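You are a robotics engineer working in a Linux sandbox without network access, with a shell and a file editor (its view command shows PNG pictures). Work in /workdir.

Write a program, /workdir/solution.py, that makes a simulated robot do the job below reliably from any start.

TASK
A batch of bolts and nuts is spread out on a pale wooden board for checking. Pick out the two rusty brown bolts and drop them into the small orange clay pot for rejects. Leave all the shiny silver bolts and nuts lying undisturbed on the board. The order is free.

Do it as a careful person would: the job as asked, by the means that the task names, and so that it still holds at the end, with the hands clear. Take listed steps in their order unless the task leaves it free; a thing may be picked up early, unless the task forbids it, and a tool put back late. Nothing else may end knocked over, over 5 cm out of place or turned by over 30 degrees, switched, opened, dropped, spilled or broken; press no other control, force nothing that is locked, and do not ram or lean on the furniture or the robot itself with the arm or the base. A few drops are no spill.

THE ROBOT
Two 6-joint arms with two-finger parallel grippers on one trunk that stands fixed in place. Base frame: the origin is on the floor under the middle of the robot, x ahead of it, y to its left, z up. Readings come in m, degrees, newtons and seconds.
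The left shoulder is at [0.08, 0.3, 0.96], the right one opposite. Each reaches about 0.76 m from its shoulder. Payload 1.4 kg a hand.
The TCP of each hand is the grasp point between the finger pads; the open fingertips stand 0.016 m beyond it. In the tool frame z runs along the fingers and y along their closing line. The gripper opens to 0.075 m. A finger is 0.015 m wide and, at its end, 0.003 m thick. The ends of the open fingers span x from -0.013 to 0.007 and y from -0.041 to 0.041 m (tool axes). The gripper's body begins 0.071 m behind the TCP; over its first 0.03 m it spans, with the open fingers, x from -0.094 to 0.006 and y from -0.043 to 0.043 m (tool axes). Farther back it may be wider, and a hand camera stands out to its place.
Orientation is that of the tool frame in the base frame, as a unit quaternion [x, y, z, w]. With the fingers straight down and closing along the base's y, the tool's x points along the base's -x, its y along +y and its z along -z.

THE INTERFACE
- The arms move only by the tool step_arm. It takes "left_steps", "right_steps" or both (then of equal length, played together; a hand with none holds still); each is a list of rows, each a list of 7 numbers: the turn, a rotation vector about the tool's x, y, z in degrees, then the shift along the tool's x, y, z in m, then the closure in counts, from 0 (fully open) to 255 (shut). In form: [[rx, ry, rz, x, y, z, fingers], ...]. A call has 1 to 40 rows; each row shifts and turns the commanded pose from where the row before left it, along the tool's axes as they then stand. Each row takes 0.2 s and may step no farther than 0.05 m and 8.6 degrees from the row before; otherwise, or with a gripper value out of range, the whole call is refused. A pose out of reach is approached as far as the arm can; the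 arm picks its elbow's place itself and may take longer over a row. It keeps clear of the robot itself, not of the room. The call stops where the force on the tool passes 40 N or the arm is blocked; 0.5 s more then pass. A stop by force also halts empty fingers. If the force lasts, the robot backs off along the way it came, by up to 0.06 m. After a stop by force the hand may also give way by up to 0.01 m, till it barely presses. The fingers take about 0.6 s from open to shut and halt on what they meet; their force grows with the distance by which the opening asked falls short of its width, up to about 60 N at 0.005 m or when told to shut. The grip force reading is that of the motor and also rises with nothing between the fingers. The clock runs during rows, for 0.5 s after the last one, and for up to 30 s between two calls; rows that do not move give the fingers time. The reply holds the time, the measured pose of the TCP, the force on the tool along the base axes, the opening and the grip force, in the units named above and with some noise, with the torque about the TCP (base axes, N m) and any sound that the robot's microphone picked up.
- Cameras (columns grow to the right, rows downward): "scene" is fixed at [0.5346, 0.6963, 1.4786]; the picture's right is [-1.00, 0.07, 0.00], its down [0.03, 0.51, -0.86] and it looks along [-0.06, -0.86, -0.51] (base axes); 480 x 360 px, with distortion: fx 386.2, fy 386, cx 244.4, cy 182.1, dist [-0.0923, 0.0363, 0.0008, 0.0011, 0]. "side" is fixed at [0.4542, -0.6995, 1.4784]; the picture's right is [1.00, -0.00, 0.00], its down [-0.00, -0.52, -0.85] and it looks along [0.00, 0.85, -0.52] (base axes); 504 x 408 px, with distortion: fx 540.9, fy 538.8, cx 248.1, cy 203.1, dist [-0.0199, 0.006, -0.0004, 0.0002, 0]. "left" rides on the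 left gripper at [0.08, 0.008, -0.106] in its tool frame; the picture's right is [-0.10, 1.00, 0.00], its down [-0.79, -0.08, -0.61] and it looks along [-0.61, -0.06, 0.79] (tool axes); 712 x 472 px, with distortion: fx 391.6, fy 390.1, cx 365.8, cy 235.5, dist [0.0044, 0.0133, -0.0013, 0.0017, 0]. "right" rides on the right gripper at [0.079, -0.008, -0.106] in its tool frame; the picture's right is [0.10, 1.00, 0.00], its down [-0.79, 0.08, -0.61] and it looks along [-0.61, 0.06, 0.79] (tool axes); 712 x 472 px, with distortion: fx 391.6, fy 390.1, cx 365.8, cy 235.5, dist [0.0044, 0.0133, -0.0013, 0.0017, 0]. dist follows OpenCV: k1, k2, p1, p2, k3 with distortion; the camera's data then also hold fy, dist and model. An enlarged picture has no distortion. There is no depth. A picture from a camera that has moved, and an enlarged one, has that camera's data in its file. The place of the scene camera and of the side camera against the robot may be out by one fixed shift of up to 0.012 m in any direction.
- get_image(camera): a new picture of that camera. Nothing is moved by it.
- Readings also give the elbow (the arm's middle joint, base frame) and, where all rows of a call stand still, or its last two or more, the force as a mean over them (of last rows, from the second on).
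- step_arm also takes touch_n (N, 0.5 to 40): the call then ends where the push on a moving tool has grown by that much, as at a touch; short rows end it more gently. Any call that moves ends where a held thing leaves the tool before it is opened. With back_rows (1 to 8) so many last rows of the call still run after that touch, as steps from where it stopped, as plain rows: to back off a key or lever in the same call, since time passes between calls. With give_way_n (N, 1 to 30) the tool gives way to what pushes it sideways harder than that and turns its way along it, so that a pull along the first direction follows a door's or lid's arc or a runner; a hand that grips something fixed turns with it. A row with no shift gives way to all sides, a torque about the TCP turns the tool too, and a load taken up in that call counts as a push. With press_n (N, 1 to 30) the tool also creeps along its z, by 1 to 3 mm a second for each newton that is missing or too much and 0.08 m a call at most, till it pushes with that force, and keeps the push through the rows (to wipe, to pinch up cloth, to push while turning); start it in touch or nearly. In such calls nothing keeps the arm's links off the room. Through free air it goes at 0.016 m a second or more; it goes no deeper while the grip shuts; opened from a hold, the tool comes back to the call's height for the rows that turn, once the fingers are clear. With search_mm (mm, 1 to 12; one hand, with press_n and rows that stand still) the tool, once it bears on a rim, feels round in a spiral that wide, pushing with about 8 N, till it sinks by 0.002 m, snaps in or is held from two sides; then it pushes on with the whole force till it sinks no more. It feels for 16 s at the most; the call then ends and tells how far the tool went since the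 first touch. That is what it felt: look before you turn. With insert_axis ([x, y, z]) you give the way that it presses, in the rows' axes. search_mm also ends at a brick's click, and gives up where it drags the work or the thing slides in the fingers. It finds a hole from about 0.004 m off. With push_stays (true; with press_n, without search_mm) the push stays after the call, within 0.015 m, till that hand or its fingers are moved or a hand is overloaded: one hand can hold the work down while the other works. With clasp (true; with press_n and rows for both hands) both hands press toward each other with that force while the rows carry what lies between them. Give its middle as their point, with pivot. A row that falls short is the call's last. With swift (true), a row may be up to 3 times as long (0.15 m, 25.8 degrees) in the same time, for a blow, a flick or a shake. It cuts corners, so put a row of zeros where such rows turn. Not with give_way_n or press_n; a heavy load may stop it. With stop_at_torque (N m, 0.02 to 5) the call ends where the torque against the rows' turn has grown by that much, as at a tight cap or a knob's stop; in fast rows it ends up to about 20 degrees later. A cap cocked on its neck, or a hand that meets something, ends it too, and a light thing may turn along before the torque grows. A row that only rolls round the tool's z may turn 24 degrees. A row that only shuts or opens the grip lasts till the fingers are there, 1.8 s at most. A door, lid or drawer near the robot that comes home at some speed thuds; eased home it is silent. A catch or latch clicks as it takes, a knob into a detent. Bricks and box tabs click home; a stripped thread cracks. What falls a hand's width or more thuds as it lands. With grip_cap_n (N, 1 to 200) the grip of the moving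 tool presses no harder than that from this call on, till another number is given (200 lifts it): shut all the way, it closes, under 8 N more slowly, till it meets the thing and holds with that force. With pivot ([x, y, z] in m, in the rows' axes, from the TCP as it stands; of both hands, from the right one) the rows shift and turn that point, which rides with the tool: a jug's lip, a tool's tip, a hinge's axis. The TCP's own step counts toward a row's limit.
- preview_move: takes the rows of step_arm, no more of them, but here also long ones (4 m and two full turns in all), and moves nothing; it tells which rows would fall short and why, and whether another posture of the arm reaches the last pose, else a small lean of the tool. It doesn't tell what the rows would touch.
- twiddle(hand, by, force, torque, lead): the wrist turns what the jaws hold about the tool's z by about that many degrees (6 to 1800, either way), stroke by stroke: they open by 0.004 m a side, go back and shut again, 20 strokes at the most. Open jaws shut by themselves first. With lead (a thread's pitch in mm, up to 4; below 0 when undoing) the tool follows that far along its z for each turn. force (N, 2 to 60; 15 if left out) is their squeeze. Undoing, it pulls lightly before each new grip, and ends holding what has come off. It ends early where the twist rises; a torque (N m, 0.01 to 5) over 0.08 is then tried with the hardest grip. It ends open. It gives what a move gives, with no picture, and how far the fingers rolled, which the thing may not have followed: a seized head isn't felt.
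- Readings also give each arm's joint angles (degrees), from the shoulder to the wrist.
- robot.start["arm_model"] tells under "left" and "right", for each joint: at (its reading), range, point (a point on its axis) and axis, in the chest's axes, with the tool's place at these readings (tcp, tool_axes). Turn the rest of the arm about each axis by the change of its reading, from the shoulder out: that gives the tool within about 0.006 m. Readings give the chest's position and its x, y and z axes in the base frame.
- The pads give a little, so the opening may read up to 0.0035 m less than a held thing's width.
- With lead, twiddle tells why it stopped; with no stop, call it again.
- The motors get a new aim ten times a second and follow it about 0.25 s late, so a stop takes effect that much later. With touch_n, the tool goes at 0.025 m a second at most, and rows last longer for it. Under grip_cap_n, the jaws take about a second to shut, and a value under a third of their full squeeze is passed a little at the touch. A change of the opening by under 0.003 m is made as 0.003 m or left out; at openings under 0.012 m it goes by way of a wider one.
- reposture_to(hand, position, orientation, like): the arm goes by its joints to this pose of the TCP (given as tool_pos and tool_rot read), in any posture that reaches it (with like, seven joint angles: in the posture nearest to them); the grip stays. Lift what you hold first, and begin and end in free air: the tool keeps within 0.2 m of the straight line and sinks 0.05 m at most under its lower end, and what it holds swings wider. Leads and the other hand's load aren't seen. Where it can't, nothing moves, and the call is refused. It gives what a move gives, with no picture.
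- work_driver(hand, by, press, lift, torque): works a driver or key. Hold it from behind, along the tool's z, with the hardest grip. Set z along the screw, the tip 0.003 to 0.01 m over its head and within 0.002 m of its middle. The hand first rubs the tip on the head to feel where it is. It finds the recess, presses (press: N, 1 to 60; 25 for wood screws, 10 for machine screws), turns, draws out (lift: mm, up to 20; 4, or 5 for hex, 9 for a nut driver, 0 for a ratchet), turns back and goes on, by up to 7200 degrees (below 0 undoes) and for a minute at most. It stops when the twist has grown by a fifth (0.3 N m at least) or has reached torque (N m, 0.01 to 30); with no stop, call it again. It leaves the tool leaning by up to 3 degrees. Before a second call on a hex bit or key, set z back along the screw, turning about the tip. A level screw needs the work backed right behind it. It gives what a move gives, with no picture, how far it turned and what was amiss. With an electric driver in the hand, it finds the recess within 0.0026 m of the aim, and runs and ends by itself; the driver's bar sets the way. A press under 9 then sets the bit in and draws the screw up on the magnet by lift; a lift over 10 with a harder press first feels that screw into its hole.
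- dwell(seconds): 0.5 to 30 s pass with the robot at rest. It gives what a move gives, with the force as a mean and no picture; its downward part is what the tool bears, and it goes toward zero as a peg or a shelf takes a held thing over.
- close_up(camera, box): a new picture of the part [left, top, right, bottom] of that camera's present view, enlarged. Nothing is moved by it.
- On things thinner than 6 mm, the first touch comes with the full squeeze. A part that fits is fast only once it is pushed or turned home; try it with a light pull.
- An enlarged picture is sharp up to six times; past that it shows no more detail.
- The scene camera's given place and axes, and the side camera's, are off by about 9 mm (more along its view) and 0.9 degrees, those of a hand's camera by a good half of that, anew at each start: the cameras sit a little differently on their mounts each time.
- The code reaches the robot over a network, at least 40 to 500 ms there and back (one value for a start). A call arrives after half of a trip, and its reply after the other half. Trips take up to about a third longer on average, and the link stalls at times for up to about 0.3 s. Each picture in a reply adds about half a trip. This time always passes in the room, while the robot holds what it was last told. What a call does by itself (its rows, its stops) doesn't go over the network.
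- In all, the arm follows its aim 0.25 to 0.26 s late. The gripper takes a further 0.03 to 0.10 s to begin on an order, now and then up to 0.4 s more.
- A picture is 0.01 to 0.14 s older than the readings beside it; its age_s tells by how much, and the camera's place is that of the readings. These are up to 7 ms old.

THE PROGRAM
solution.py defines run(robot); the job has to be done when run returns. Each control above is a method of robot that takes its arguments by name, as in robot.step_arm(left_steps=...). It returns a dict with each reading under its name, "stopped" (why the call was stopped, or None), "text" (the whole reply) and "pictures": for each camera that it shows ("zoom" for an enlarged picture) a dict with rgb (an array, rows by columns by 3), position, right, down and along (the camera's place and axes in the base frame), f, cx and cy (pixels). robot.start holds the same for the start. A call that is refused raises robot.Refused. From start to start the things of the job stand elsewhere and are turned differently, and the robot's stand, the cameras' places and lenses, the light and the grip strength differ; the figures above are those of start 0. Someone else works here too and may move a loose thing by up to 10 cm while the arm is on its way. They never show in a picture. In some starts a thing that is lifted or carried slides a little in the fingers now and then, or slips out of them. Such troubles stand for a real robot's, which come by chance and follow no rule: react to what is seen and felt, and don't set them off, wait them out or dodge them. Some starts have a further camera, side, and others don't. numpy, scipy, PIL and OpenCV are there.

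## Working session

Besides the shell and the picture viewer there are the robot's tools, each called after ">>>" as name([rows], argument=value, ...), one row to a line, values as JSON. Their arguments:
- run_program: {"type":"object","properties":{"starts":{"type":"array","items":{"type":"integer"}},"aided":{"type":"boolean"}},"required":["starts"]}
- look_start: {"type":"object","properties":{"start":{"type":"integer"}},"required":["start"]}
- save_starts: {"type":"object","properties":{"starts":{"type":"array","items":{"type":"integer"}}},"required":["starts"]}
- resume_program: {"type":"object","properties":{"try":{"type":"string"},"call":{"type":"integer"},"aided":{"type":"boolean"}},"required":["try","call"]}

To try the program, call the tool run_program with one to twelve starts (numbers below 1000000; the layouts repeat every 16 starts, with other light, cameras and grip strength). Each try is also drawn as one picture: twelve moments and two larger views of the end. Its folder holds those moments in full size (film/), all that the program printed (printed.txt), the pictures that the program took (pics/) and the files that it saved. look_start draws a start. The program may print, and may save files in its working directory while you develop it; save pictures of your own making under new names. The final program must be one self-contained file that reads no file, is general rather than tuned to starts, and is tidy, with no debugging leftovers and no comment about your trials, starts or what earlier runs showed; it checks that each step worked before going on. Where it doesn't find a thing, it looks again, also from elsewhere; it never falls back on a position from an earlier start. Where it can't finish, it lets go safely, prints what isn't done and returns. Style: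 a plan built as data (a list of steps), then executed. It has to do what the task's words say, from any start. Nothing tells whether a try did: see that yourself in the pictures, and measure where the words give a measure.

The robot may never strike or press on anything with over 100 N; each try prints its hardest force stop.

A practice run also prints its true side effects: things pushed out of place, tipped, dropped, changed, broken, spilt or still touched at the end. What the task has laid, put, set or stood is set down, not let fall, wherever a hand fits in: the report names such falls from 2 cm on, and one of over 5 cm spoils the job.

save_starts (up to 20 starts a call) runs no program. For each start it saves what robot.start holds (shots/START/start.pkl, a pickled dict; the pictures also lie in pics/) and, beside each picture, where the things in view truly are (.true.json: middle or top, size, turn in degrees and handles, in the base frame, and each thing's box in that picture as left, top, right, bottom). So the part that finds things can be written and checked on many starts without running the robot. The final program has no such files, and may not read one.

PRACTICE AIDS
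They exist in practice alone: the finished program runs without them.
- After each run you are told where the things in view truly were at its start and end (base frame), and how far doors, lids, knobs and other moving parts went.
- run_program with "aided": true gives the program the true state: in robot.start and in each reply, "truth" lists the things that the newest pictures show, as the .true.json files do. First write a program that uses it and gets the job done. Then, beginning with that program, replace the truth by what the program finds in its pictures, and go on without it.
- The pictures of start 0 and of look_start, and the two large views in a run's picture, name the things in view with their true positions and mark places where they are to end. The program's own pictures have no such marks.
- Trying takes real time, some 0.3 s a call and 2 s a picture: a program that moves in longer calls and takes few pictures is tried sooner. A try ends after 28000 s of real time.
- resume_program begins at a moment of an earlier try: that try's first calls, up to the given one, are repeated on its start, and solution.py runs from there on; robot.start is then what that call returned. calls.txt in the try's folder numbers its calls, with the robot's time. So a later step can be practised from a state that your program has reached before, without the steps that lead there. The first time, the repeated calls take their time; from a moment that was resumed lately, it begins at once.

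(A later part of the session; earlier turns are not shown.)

>>> run_program(starts=[5,14,2,3,4,6,7,8])

```text
start 5: the program ran to its end; ended at 43 s after 32 calls; force stops 0; side effects: my scrap bolt is still touched; picture: runs/008_start5/film.png
truly, at the start (base frame, m): scrap bolt middle [0.65, 0.117, 0.906], turned 0.0 degrees; clay pot middle [0.608, -0.235, 0.921], turned 147.0 degrees; scrap bolt middle [0.68, 0.037, 0.906], turned 0.0 degrees; hex bolt middle [0.644, 0.077, 0.905], turned 0.0 degrees; hex bolt middle [0.633, 0.157, 0.904], turned 0.0 degrees; hex bolt middle [0.677, 0.007, 0.905], turned -1.0 degrees; hex bolt middle [0.685, 0.094, 0.903], turned 0.0 degrees; hex bolt middle [0.686, 0.166, 0.903], turned 0.0 degrees; hex bolt middle [0.63, -0.004, 0.904], turned -3.0 degrees; hex nut middle [0.69, 0.117, 0.904], turned 0.0 degrees; hex nut middle [0.597, 0.037, 0.905], turned 0.0 degrees; sign board middle [0.64, 0.077, 0.889], turned 90.0 degrees; wood block middle [0.825, 0.2, 0.925], turned -85.0 degrees
truly, at the end (base frame, m): scrap bolt middle [0.614, 0.008, 1.012], turned -56.0 degrees; clay pot middle [0.608, -0.235, 0.921], turned 147.0 degrees; scrap bolt middle [0.68, 0.037, 0.906], turned 0.0 degrees; hex bolt middle [0.644, 0.077, 0.905], turned 0.0 degrees; hex bolt middle [0.633, 0.157, 0.904], turned 0.0 degrees; hex bolt middle [0.677, 0.007, 0.905], turned -1.0 degrees; hex bolt middle [0.685, 0.094, 0.903], turned 0.0 degrees; hex bolt middle [0.686, 0.166, 0.903], turned 0.0 degrees; hex bolt middle [0.63, -0.004, 0.904], turned -3.0 degrees; hex nut middle [0.69, 0.117, 0.904], turned 0.0 degrees; hex nut middle [0.597, 0.037, 0.905], turned 0.0 degrees; sign board middle [0.64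, 0.077, 0.889], turned 90.0 degrees; paper towel roll middle [0.86, -0.035, 1.015], turned 0.0 degrees; cordless drill chuck middle [0.818, -0.146, 1.107], turned to 0.0 degrees (shut 0.0, open 360.0); wipes tub middle [0.88, 0.1, 0.975], turned -80.0 degrees; wipes tub cap middle [0.88, 0.1, 1.103], turned -80.0 degrees
truly, parts that move: deck screw slides from 0 (shut) to 27 (open) mm: 0 at the start, 0 to 0 on the way, 0 at the end; cordless drill chuck turns from 0 (shut) to 360 (open) degrees: 0 at the start, 0 to 0 on the way, 0 at the end
Trying again: the pot is out of reach
Trying again: the pot is out of reach
Trying again: the pot is out of reach
Trying again: the pot is out of reach
Trying again: the pot is out of reach
Trying again: the pot is out of reach
Trying again: the pot is out of reach
Trying again: the pot is out of reach
Trying again: the pot is out of reach
0 dropped

start 14: the program ran to its end; ended at 124 s after 67 calls; force stops 0; side effects: none; picture: runs/008_start14/film.png
truly, at the start (base frame, m): scrap bolt middle [0.6, 0.088, 0.906], turned 0.0 degrees; clay pot middle [0.549, -0.301, 0.921], turned -50.0 degrees; scrap bolt middle [0.63, 0.008, 0.906], turned 0.0 degrees; hex bolt middle [0.594, 0.048, 0.905], turned 0.0 degrees; hex bolt middle [0.583, 0.128, 0.904], turned 0.0 degrees; hex bolt middle [0.627, -0.022, 0.905], turned -1.0 degrees; hex bolt middle [0.635, 0.065, 0.903], turned 0.0 degrees; hex bolt middle [0.636, 0.137, 0.903], turned 0.0 degrees; hex bolt middle [0.58, -0.033, 0.904], turned -3.0 degrees; hex nut middle [0.64, 0.088, 0.904], turned 0.0 degrees; hex nut middle [0.547, 0.008, 0.905], turned 0.0 degrees; sign board middle [0.59, 0.048, 0.889], turned 90.0 degrees;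 wood block middle [0.775, 0.3, 0.925], turned -85.0 degrees; screw board middle [0.6, -0.65, 0.918], turned -90.0 degrees; battery pack middle [0.83, -0.25, 0.911], turned 8.0 degrees
truly, at the end (base frame, m): scrap bolt middle [0.554, -0.287, 0.912], turned -78.0 degrees; clay pot middle [0.549, -0.298, 0.921], turned -48.0 degrees; scrap bolt middle [0.54, -0.306, 0.918], turned 21.0 degrees; hex bolt middle [0.594, 0.048, 0.905], turned 0.0 degrees; hex bolt middle [0.583, 0.128, 0.904], turned 0.0 degrees; hex bolt middle [0.627, -0.022, 0.905], turned -1.0 degrees; hex bolt middle [0.637, 0.064, 0.903], turned 3.0 degrees; hex bolt middle [0.637, 0.137, 0.903], turned 0.0 degrees; hex bolt middle [0.58, -0.033, 0.904], turned -3.0 degrees; hex nut middle [0.64, 0.088, 0.904], turned 1.0 degrees; hex nut middle [0.547, 0.008, 0.905], turned 0.0 degrees; sign board middle [0.59, 0.048, 0.889], turned 90.0 degrees; cordless drill chuck middle [0.768, -0.046, 1.107], turned to 0.0 degrees (shut 0.0, open 360.0); wood block middle [0.775, 0.3, 0.925], turned -85.0 degrees; wipes tub cap middle [0.83, 0.2, 1.103], turned -80.0 degrees; wipes tub middle [0.83, 0.2, 0.975], turned -80.0 degrees
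truly, parts that move: deck screw slides from 0 (shut) to 27 (open) mm: 0 at the start, 0 to 0 on the way, 0 at the end; cordless drill chuck turns from 0 (shut) to 360 (open) degrees: 0 at the start, 0 to 0 on the way, 0 at the end; cordless drill trigger slides from 0 (shut) to 8 (open) mm: -0 at the start, -0 to -0 on the way, -0 at the end
2 dropped

start 2: the program ran to its end; ended at 91 s after 63 calls; force stops 0; side effects: none; picture: runs/008_start2/film.png
truly, at the start (base frame, m): scrap bolt middle [0.6, -0.048, 0.906], turned 0.0 degrees; clay pot middle [0.583, -0.429, 0.921], turned 60.0 degrees; scrap bolt middle [0.63, -0.128, 0.906], turned 0.0 degrees; hex bolt middle [0.594, -0.088, 0.905], turned 0.0 degrees; hex bolt middle [0.583, -0.008, 0.904], turned 0.0 degrees; hex bolt middle [0.627, -0.158, 0.905], turned -1.0 degrees; hex bolt middle [0.635, -0.071, 0.903], turned 0.0 degrees; hex bolt middle [0.636, 0.001, 0.903], turned 0.0 degrees; hex bolt middle [0.58, -0.169, 0.904], turned -3.0 degrees; hex nut middle [0.64, -0.048, 0.904], turned 0.0 degrees; hex nut middle [0.547, -0.128, 0.905], turned 0.0 degrees; sign board middle [0.59, -0.088, 0.889], turned 90.0 degrees; wood block middle [0.775, 0.25, 0.925], turned -85.0 degrees; deck screw middle [0.6, -0.62, 0.981], slid to 0.0 (shut 0.0, open 0.027); battery pack middle [0.83, -0.3, 0.911], turned 8.0 degrees; yellow sponge middle [0.8, 0.475, 0.9]
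truly, at the end (base frame, m): scrap bolt middle [0.575, -0.444, 0.913], turned 82.0 degrees; clay pot middle [0.582, -0.429, 0.921], turned 59.0 degrees; scrap bolt middle [0.572, -0.418, 0.918], turned -143.0 degrees; hex bolt middle [0.594, -0.088, 0.905], turned 0.0 degrees; hex bolt middle [0.583, -0.008, 0.904], turned 0.0 degrees; hex bolt middle [0.627, -0.158, 0.905], turned -1.0 degrees; hex bolt middle [0.636, -0.071, 0.903], turned 0.0 degrees; hex bolt middle [0.637, 0.001, 0.903], turned 0.0 degrees; hex bolt middle [0.58, -0.169, 0.904], turned -3.0 degrees; hex nut middle [0.64, -0.048, 0.904], turned 0.0 degrees; hex nut middle [0.547, -0.128, 0.905], turned 0.0 degrees; sign board middle [0.59, -0.088, 0.889], turned 90.0 degrees; cordless drill chuck middle [0.768, -0.096, 1.107], turned to 0.0 degrees (shut 0.0, open 360.0); wood block middle [0.775, 0.25, 0.925], turned -85.0 degrees; wipes tub cap middle [0.83, 0.15, 1.103], turned -80.0 degrees; wipes tub middle [0.83, 0.15, 0.975], turned -80.0 degrees
truly, parts that move: deck screw slides from 0 (shut) to 27 (open) mm: 0 at the start, 0 to 0 on the way, 0 at the end; cordless drill chuck turns from 0 (shut) to 360 (open) degrees: 0 at the start, 0 to 0 on the way, 0 at the end; cordless drill trigger slides from 0 (shut) to 8 (open) mm: -0 at the start, -0 to -0 on the way, -0 at the end
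2 dropped

start 3: the program ran to its end; ended at 132 s after 80 calls; force stops 0; side effects: none; picture: runs/008_start3/film.png
truly, at the start (base frame, m): scrap bolt middle [0.65, 0.152, 0.906], turned 0.0 degrees; clay pot middle [0.69, -0.092, 0.921], turned -25.0 degrees; scrap bolt middle [0.68, 0.072, 0.906], turned 0.0 degrees; hex bolt middle [0.644, 0.112, 0.905], turned 0.0 degrees; hex bolt middle [0.633, 0.192, 0.904], turned 0.0 degrees; hex bolt middle [0.677, 0.042, 0.905], turned -1.0 degrees; hex bolt middle [0.685, 0.129, 0.903], turned 0.0 degrees; hex bolt middle [0.686, 0.201, 0.903], turned 0.0 degrees; hex bolt middle [0.63, 0.031, 0.904], turned -3.0 degrees; hex nut middle [0.69, 0.152, 0.904], turned 0.0 degrees; hex nut middle [0.597, 0.072, 0.905], turned 0.0 degrees; sign board middle [0.64, 0.112, 0.889], turned 90.0 degrees; wood block middle [0.825, 0.25, 0.925], turned -85.0 degrees
truly, at the end (base frame, m): scrap bolt middle [0.677, -0.097, 0.913], turned -79.0 degrees; clay pot middle [0.69, -0.092, 0.921], turned -25.0 degrees; scrap bolt middle [0.705, -0.084, 0.919], turned 2.0 degrees; hex bolt middle [0.644, 0.112, 0.905], turned 0.0 degrees; hex bolt middle [0.633, 0.192, 0.904], turned 0.0 degrees; hex bolt middle [0.677, 0.042, 0.905], turned -1.0 degrees; hex bolt middle [0.686, 0.129, 0.903], turned 0.0 degrees; hex bolt middle [0.687, 0.201, 0.903], turned 0.0 degrees; hex bolt middle [0.63, 0.031, 0.904], turned -3.0 degrees; hex nut middle [0.69, 0.152, 0.904], turned 0.0 degrees; hex nut middle [0.597, 0.072, 0.905], turned 0.0 degrees; sign board middle [0.64, 0.112, 0.889], turned 90.0 degrees; cordless drill chuck middle [0.818, -0.096, 1.107], turned to 0.0 degrees (shut 0.0, open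 360.0); wood block middle [0.825, 0.25, 0.925], turned -85.0 degrees
truly, parts that move: cordless drill chuck turns from 0 (shut) to 360 (open) degrees: 0 at the start, 0 to 0 on the way, 0 at the end; cordless drill trigger slides from 0 (shut) to 8 (open) mm: -0 at the start, -0 to -0 on the way, -0 at the end
Trying again: the bolt is not where it was
2 dropped

start 4: the program ran to its end; ended at 100 s after 69 calls; force stops 0; side effects: none; picture: runs/008_start4/film.png
truly, at the start (base frame, m): scrap bolt middle [0.6, -0.007, 0.906], turned 0.0 degrees; clay pot middle [0.615, -0.407, 0.921], turned 107.0 degrees; scrap bolt middle [0.63, -0.087, 0.906], turned 0.0 degrees; hex bolt middle [0.594, -0.047, 0.905], turned 0.0 degrees; hex bolt middle [0.583, 0.033, 0.904], turned 0.0 degrees; hex bolt middle [0.627, -0.117, 0.905], turned -1.0 degrees; hex bolt middle [0.635, -0.03, 0.903], turned 0.0 degrees; hex bolt middle [0.636, 0.042, 0.903], turned 0.0 degrees; hex bolt middle [0.58, -0.128, 0.904], turned -3.0 degrees; hex nut middle [0.64, -0.007, 0.904], turned 0.0 degrees; hex nut middle [0.547, -0.087, 0.905], turned 0.0 degrees; sign board middle [0.59, -0.047, 0.889], turned 90.0 degrees; wood block middle [0.775, 0.2, 0.925], turned -85.0 degrees; yellow sponge middle [0.8, 0.425, 0.9]; battery pack middle [0.83, -0.35, 0.911], turned 8.0 degrees
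truly, at the end (base frame, m): scrap bolt middle [0.617, -0.394, 0.912], turned -59.0 degrees; clay pot middle [0.616, -0.407, 0.921], turned 107.0 degrees; scrap bolt middle [0.603, -0.408, 0.918], turned -19.0 degrees; hex bolt middle [0.594, -0.047, 0.905], turned 0.0 degrees; hex bolt middle [0.583, 0.033, 0.904], turned 0.0 degrees; hex bolt middle [0.627, -0.117, 0.905], turned -1.0 degrees; hex bolt middle [0.636, -0.03, 0.903], turned 0.0 degrees; hex bolt middle [0.637, 0.042, 0.903], turned 0.0 degrees; hex bolt middle [0.58, -0.128, 0.904], turned -3.0 degrees; hex nut middle [0.64, -0.007, 0.904], turned 0.0 degrees; hex nut middle [0.547, -0.087, 0.905], turned 0.0 degrees; sign board middle [0.59, -0.047, 0.889], turned 90.0 degrees; cordless drill chuck middle [0.768, -0.146, 1.107], turned to 0.0 degrees (shut 0.0, open 360.0); wood block middle [0.775, 0.2, 0.925], turned -85.0 degrees; cordless drill trigger middle [0.843, -0.174, 1.056], slid to -0.0 (shut 0.0, open 0.008); wipes tub cap middle [0.83, 0.1, 1.103], turned -80.0 degrees
truly, parts that move: cordless drill chuck turns from 0 (shut) to 360 (open) degrees: 0 at the start, 0 to 0 on the way, 0 at the end; cordless drill trigger slides from 0 (shut) to 8 (open) mm: -0 at the start, -0 to -0 on the way, -0 at the end
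2 dropped

start 6: the program ran to its end; ended at 89 s after 63 calls; force stops 0; side effects: none; picture: runs/008_start6/film.png
truly, at the start (base frame, m): scrap bolt middle [0.65, 0.262, 0.906], turned 0.0 degrees; clay pot middle [0.588, -0.09, 0.921], turned -179.0 degrees; scrap bolt middle [0.68, 0.182, 0.906], turned 0.0 degrees; hex bolt middle [0.644, 0.222, 0.905], turned 0.0 degrees; hex bolt middle [0.633, 0.302, 0.904], turned 0.0 degrees; hex bolt middle [0.677, 0.152, 0.905], turned -1.0 degrees; hex bolt middle [0.685, 0.239, 0.903], turned 0.0 degrees; hex bolt middle [0.686, 0.311, 0.903], turned 0.0 degrees; hex bolt middle [0.63, 0.141, 0.904], turned -3.0 degrees; hex nut middle [0.69, 0.262, 0.904], turned 0.0 degrees; hex nut middle [0.597, 0.182, 0.905], turned 0.0 degrees; sign board middle [0.64, 0.222, 0.889], turned 90.0 degrees; wood block middle [0.825, 0.25, 0.925], turned -85.0 degrees
truly, at the end (base frame, m): scrap bolt middle [0.596, -0.103, 0.914], turned -40.0 degrees; clay pot middle [0.588, -0.091, 0.921], turned -179.0 degrees; scrap bolt middle [0.595, -0.084, 0.915], turned -13.0 degrees; hex bolt middle [0.644, 0.222, 0.905], turned 0.0 degrees; hex bolt middle [0.633, 0.302, 0.904], turned 0.0 degrees; hex bolt middle [0.677, 0.152, 0.905], turned -1.0 degrees; hex bolt middle [0.686, 0.239, 0.903], turned 0.0 degrees; hex bolt middle [0.687, 0.311, 0.903], turned 0.0 degrees; hex bolt middle [0.63, 0.141, 0.904], turned -3.0 degrees; hex nut middle [0.69, 0.262, 0.904], turned 0.0 degrees; hex nut middle [0.597, 0.182, 0.905], turned 0.0 degrees; sign board middle [0.64, 0.222, 0.889], turned 90.0 degrees; cordless drill chuck middle [0.818, -0.096, 1.107], turned to 0.0 degrees (shut 0.0, open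 360.0); wood block middle [0.825, 0.25, 0.925], turned -85.0 degrees
truly, parts that move: deck screw slides from 0 (shut) to 27 (open) mm: 0 at the start, 0 to 0 on the way, 0 at the end; cordless drill chuck turns from 0 (shut) to 360 (open) degrees: 0 at the start, 0 to 0 on the way, 0 at the end; cordless drill trigger slides from 0 (shut) to 8 (open) mm: -0 at the start, -0 to -0 on the way, -0 at the end
2 dropped

start 7: the program ran to its end; ended at 100 s after 67 calls; force stops 0; side effects: none; picture: runs/008_start7/film.png
truly, at the start (base frame, m): scrap bolt middle [0.6, 0.066, 0.906], turned 0.0 degrees; clay pot middle [0.589, -0.281, 0.921], turned -106.0 degrees; scrap bolt middle [0.63, -0.014, 0.906], turned 0.0 degrees; hex bolt middle [0.594, 0.026, 0.905], turned 0.0 degrees; hex bolt middle [0.583, 0.106, 0.904], turned 0.0 degrees; hex bolt middle [0.627, -0.044, 0.905], turned -1.0 degrees; hex bolt middle [0.635, 0.043, 0.903], turned 0.0 degrees; hex bolt middle [0.636, 0.115, 0.903], turned 0.0 degrees; hex bolt middle [0.58, -0.055, 0.904], turned -3.0 degrees; hex nut middle [0.64, 0.066, 0.904], turned 0.0 degrees; hex nut middle [0.547, -0.014, 0.905], turned 0.0 degrees; sign board middle [0.59, 0.026, 0.889], turned 90.0 degrees; deck screw middle [0.6, -0.57, 0.981], slid to 0.0 (shut 0.0, open 0.027); wood block middle [0.775, 0.3, 0.925], turned -85.0 degrees; screw board middle [0.6, -0.65, 0.918], turned -90.0 degrees; deck screw middle [0.6, -0.65, 0.981], slid to 0.0 (shut 0.0, open 0.027)
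truly, at the end (base frame, m): scrap bolt middle [0.592, -0.281, 0.91], turned 13.0 degrees; clay pot middle [0.588, -0.281, 0.921], turned -107.0 degrees; scrap bolt middle [0.596, -0.294, 0.918], turned -1.0 degrees; hex bolt middle [0.594, 0.026, 0.905], turned 0.0 degrees; hex bolt middle [0.583, 0.106, 0.904], turned 0.0 degrees; hex bolt middle [0.627, -0.044, 0.905], turned -1.0 degrees; hex bolt middle [0.636, 0.043, 0.903], turned 0.0 degrees; hex bolt middle [0.637, 0.115, 0.903], turned 0.0 degrees; hex bolt middle [0.58, -0.055, 0.904], turned -3.0 degrees; hex nut middle [0.641, 0.066, 0.904], turned 0.0 degrees; hex nut middle [0.547, -0.014, 0.905], turned 0.0 degrees; sign board middle [0.59, 0.026, 0.889], turned 90.0 degrees; cordless drill chuck middle [0.768, -0.046, 1.107], turned to 0.0 degrees (shut 0.0, open 360.0); wood block middle [0.775, 0.3, 0.925], turned -85.0 degrees; wipes tub cap middle [0.83, 0.2, 1.103], turned -80.0 degrees; deck screw middle [0.6, -0.57, 0.981], slid to 0.0 (shut 0.0, open 0.027)
truly, parts that move: deck screw slides from 0 (shut) to 27 (open) mm: 0 at the start, 0 to 0 on the way, 0 at the end; cordless drill chuck turns from 0 (shut) to 360 (open) degrees: 0 at the start, 0 to 0 on the way, 0 at the end; cordless drill trigger slides from 0 (shut) to 8 (open) mm: -0 at the start, -0 to -0 on the way, -0 at the end
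2 dropped

start 8: the program ran to its end; ended at 101 s after 63 calls; force stops 0; side effects: none; picture: runs/008_start8/film.png
truly, at the start (base frame, m): scrap bolt middle [0.553, 0.14, 0.906], turned 0.0 degrees; clay pot middle [0.569, -0.208, 0.921], turned 103.0 degrees; scrap bolt middle [0.583, 0.06, 0.906], turned 0.0 degrees; hex bolt middle [0.547, 0.1, 0.905], turned 0.0 degrees; hex bolt middle [0.536, 0.18, 0.904], turned 0.0 degrees; hex bolt middle [0.58, 0.03, 0.905], turned -1.0 degrees; hex bolt middle [0.588, 0.117, 0.903], turned 0.0 degrees; hex bolt middle [0.589, 0.189, 0.903], turned 0.0 degrees; hex bolt middle [0.533, 0.019, 0.904], turned -3.0 degrees; hex nut middle [0.593, 0.14, 0.904], turned 0.0 degrees; hex nut middle [0.5, 0.06, 0.905], turned 0.0 degrees; sign board middle [0.543, 0.1, 0.889], turned 90.0 degrees; wood block middle [0.775, 0.3, 0.925], turned -85.0 degrees; screw board middle [0.6, -0.65, 0.918], turned -90.0 degrees; battery pack middle [0.83, -0.25, 0.911], turned 8.0 degrees
truly, at the end (base frame, m): scrap bolt middle [0.557, -0.218, 0.913], turned 121.0 degrees; clay pot middle [0.569, -0.209, 0.921], turned 102.0 degrees; scrap bolt middle [0.585, -0.211, 0.918], turned 12.0 degrees; hex bolt middle [0.547, 0.1, 0.905], turned 0.0 degrees; hex bolt middle [0.536, 0.18, 0.904], turned 0.0 degrees; hex bolt middle [0.58, 0.03, 0.905], turned -1.0 degrees; hex bolt middle [0.589, 0.117, 0.903], turned 0.0 degrees; hex bolt middle [0.59, 0.189, 0.903], turned 0.0 degrees; hex bolt middle [0.533, 0.019, 0.904], turned -3.0 degrees; hex nut middle [0.593, 0.14, 0.904], turned 0.0 degrees; hex nut middle [0.5, 0.06, 0.905], turned 0.0 degrees; sign board middle [0.543, 0.1, 0.889], turned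 90.0 degrees; cordless drill chuck middle [0.768, -0.046, 1.107], turned to 0.0 degrees (shut 0.0, open 360.0); wood block middle [0.775, 0.3, 0.925], turned -85.0 degrees; wipes tub cap middle [0.83, 0.2, 1.103], turned -80.0 degrees; wipes tub middle [0.83, 0.2, 0.975], turned -80.0 degrees
truly, parts that move: deck screw slides from 0 (shut) to 27 (open) mm: 0 at the start, 0 to 0 on the way, 0 at the end; cordless drill chuck turns from 0 (shut) to 360 (open) degrees: 0 at the start, 0 to 0 on the way, 0 at the end; cordless drill trigger slides from 0 (shut) to 8 (open) mm: -0 at the start, -0 to -0 on the way, -0 at the end
2 dropped
```

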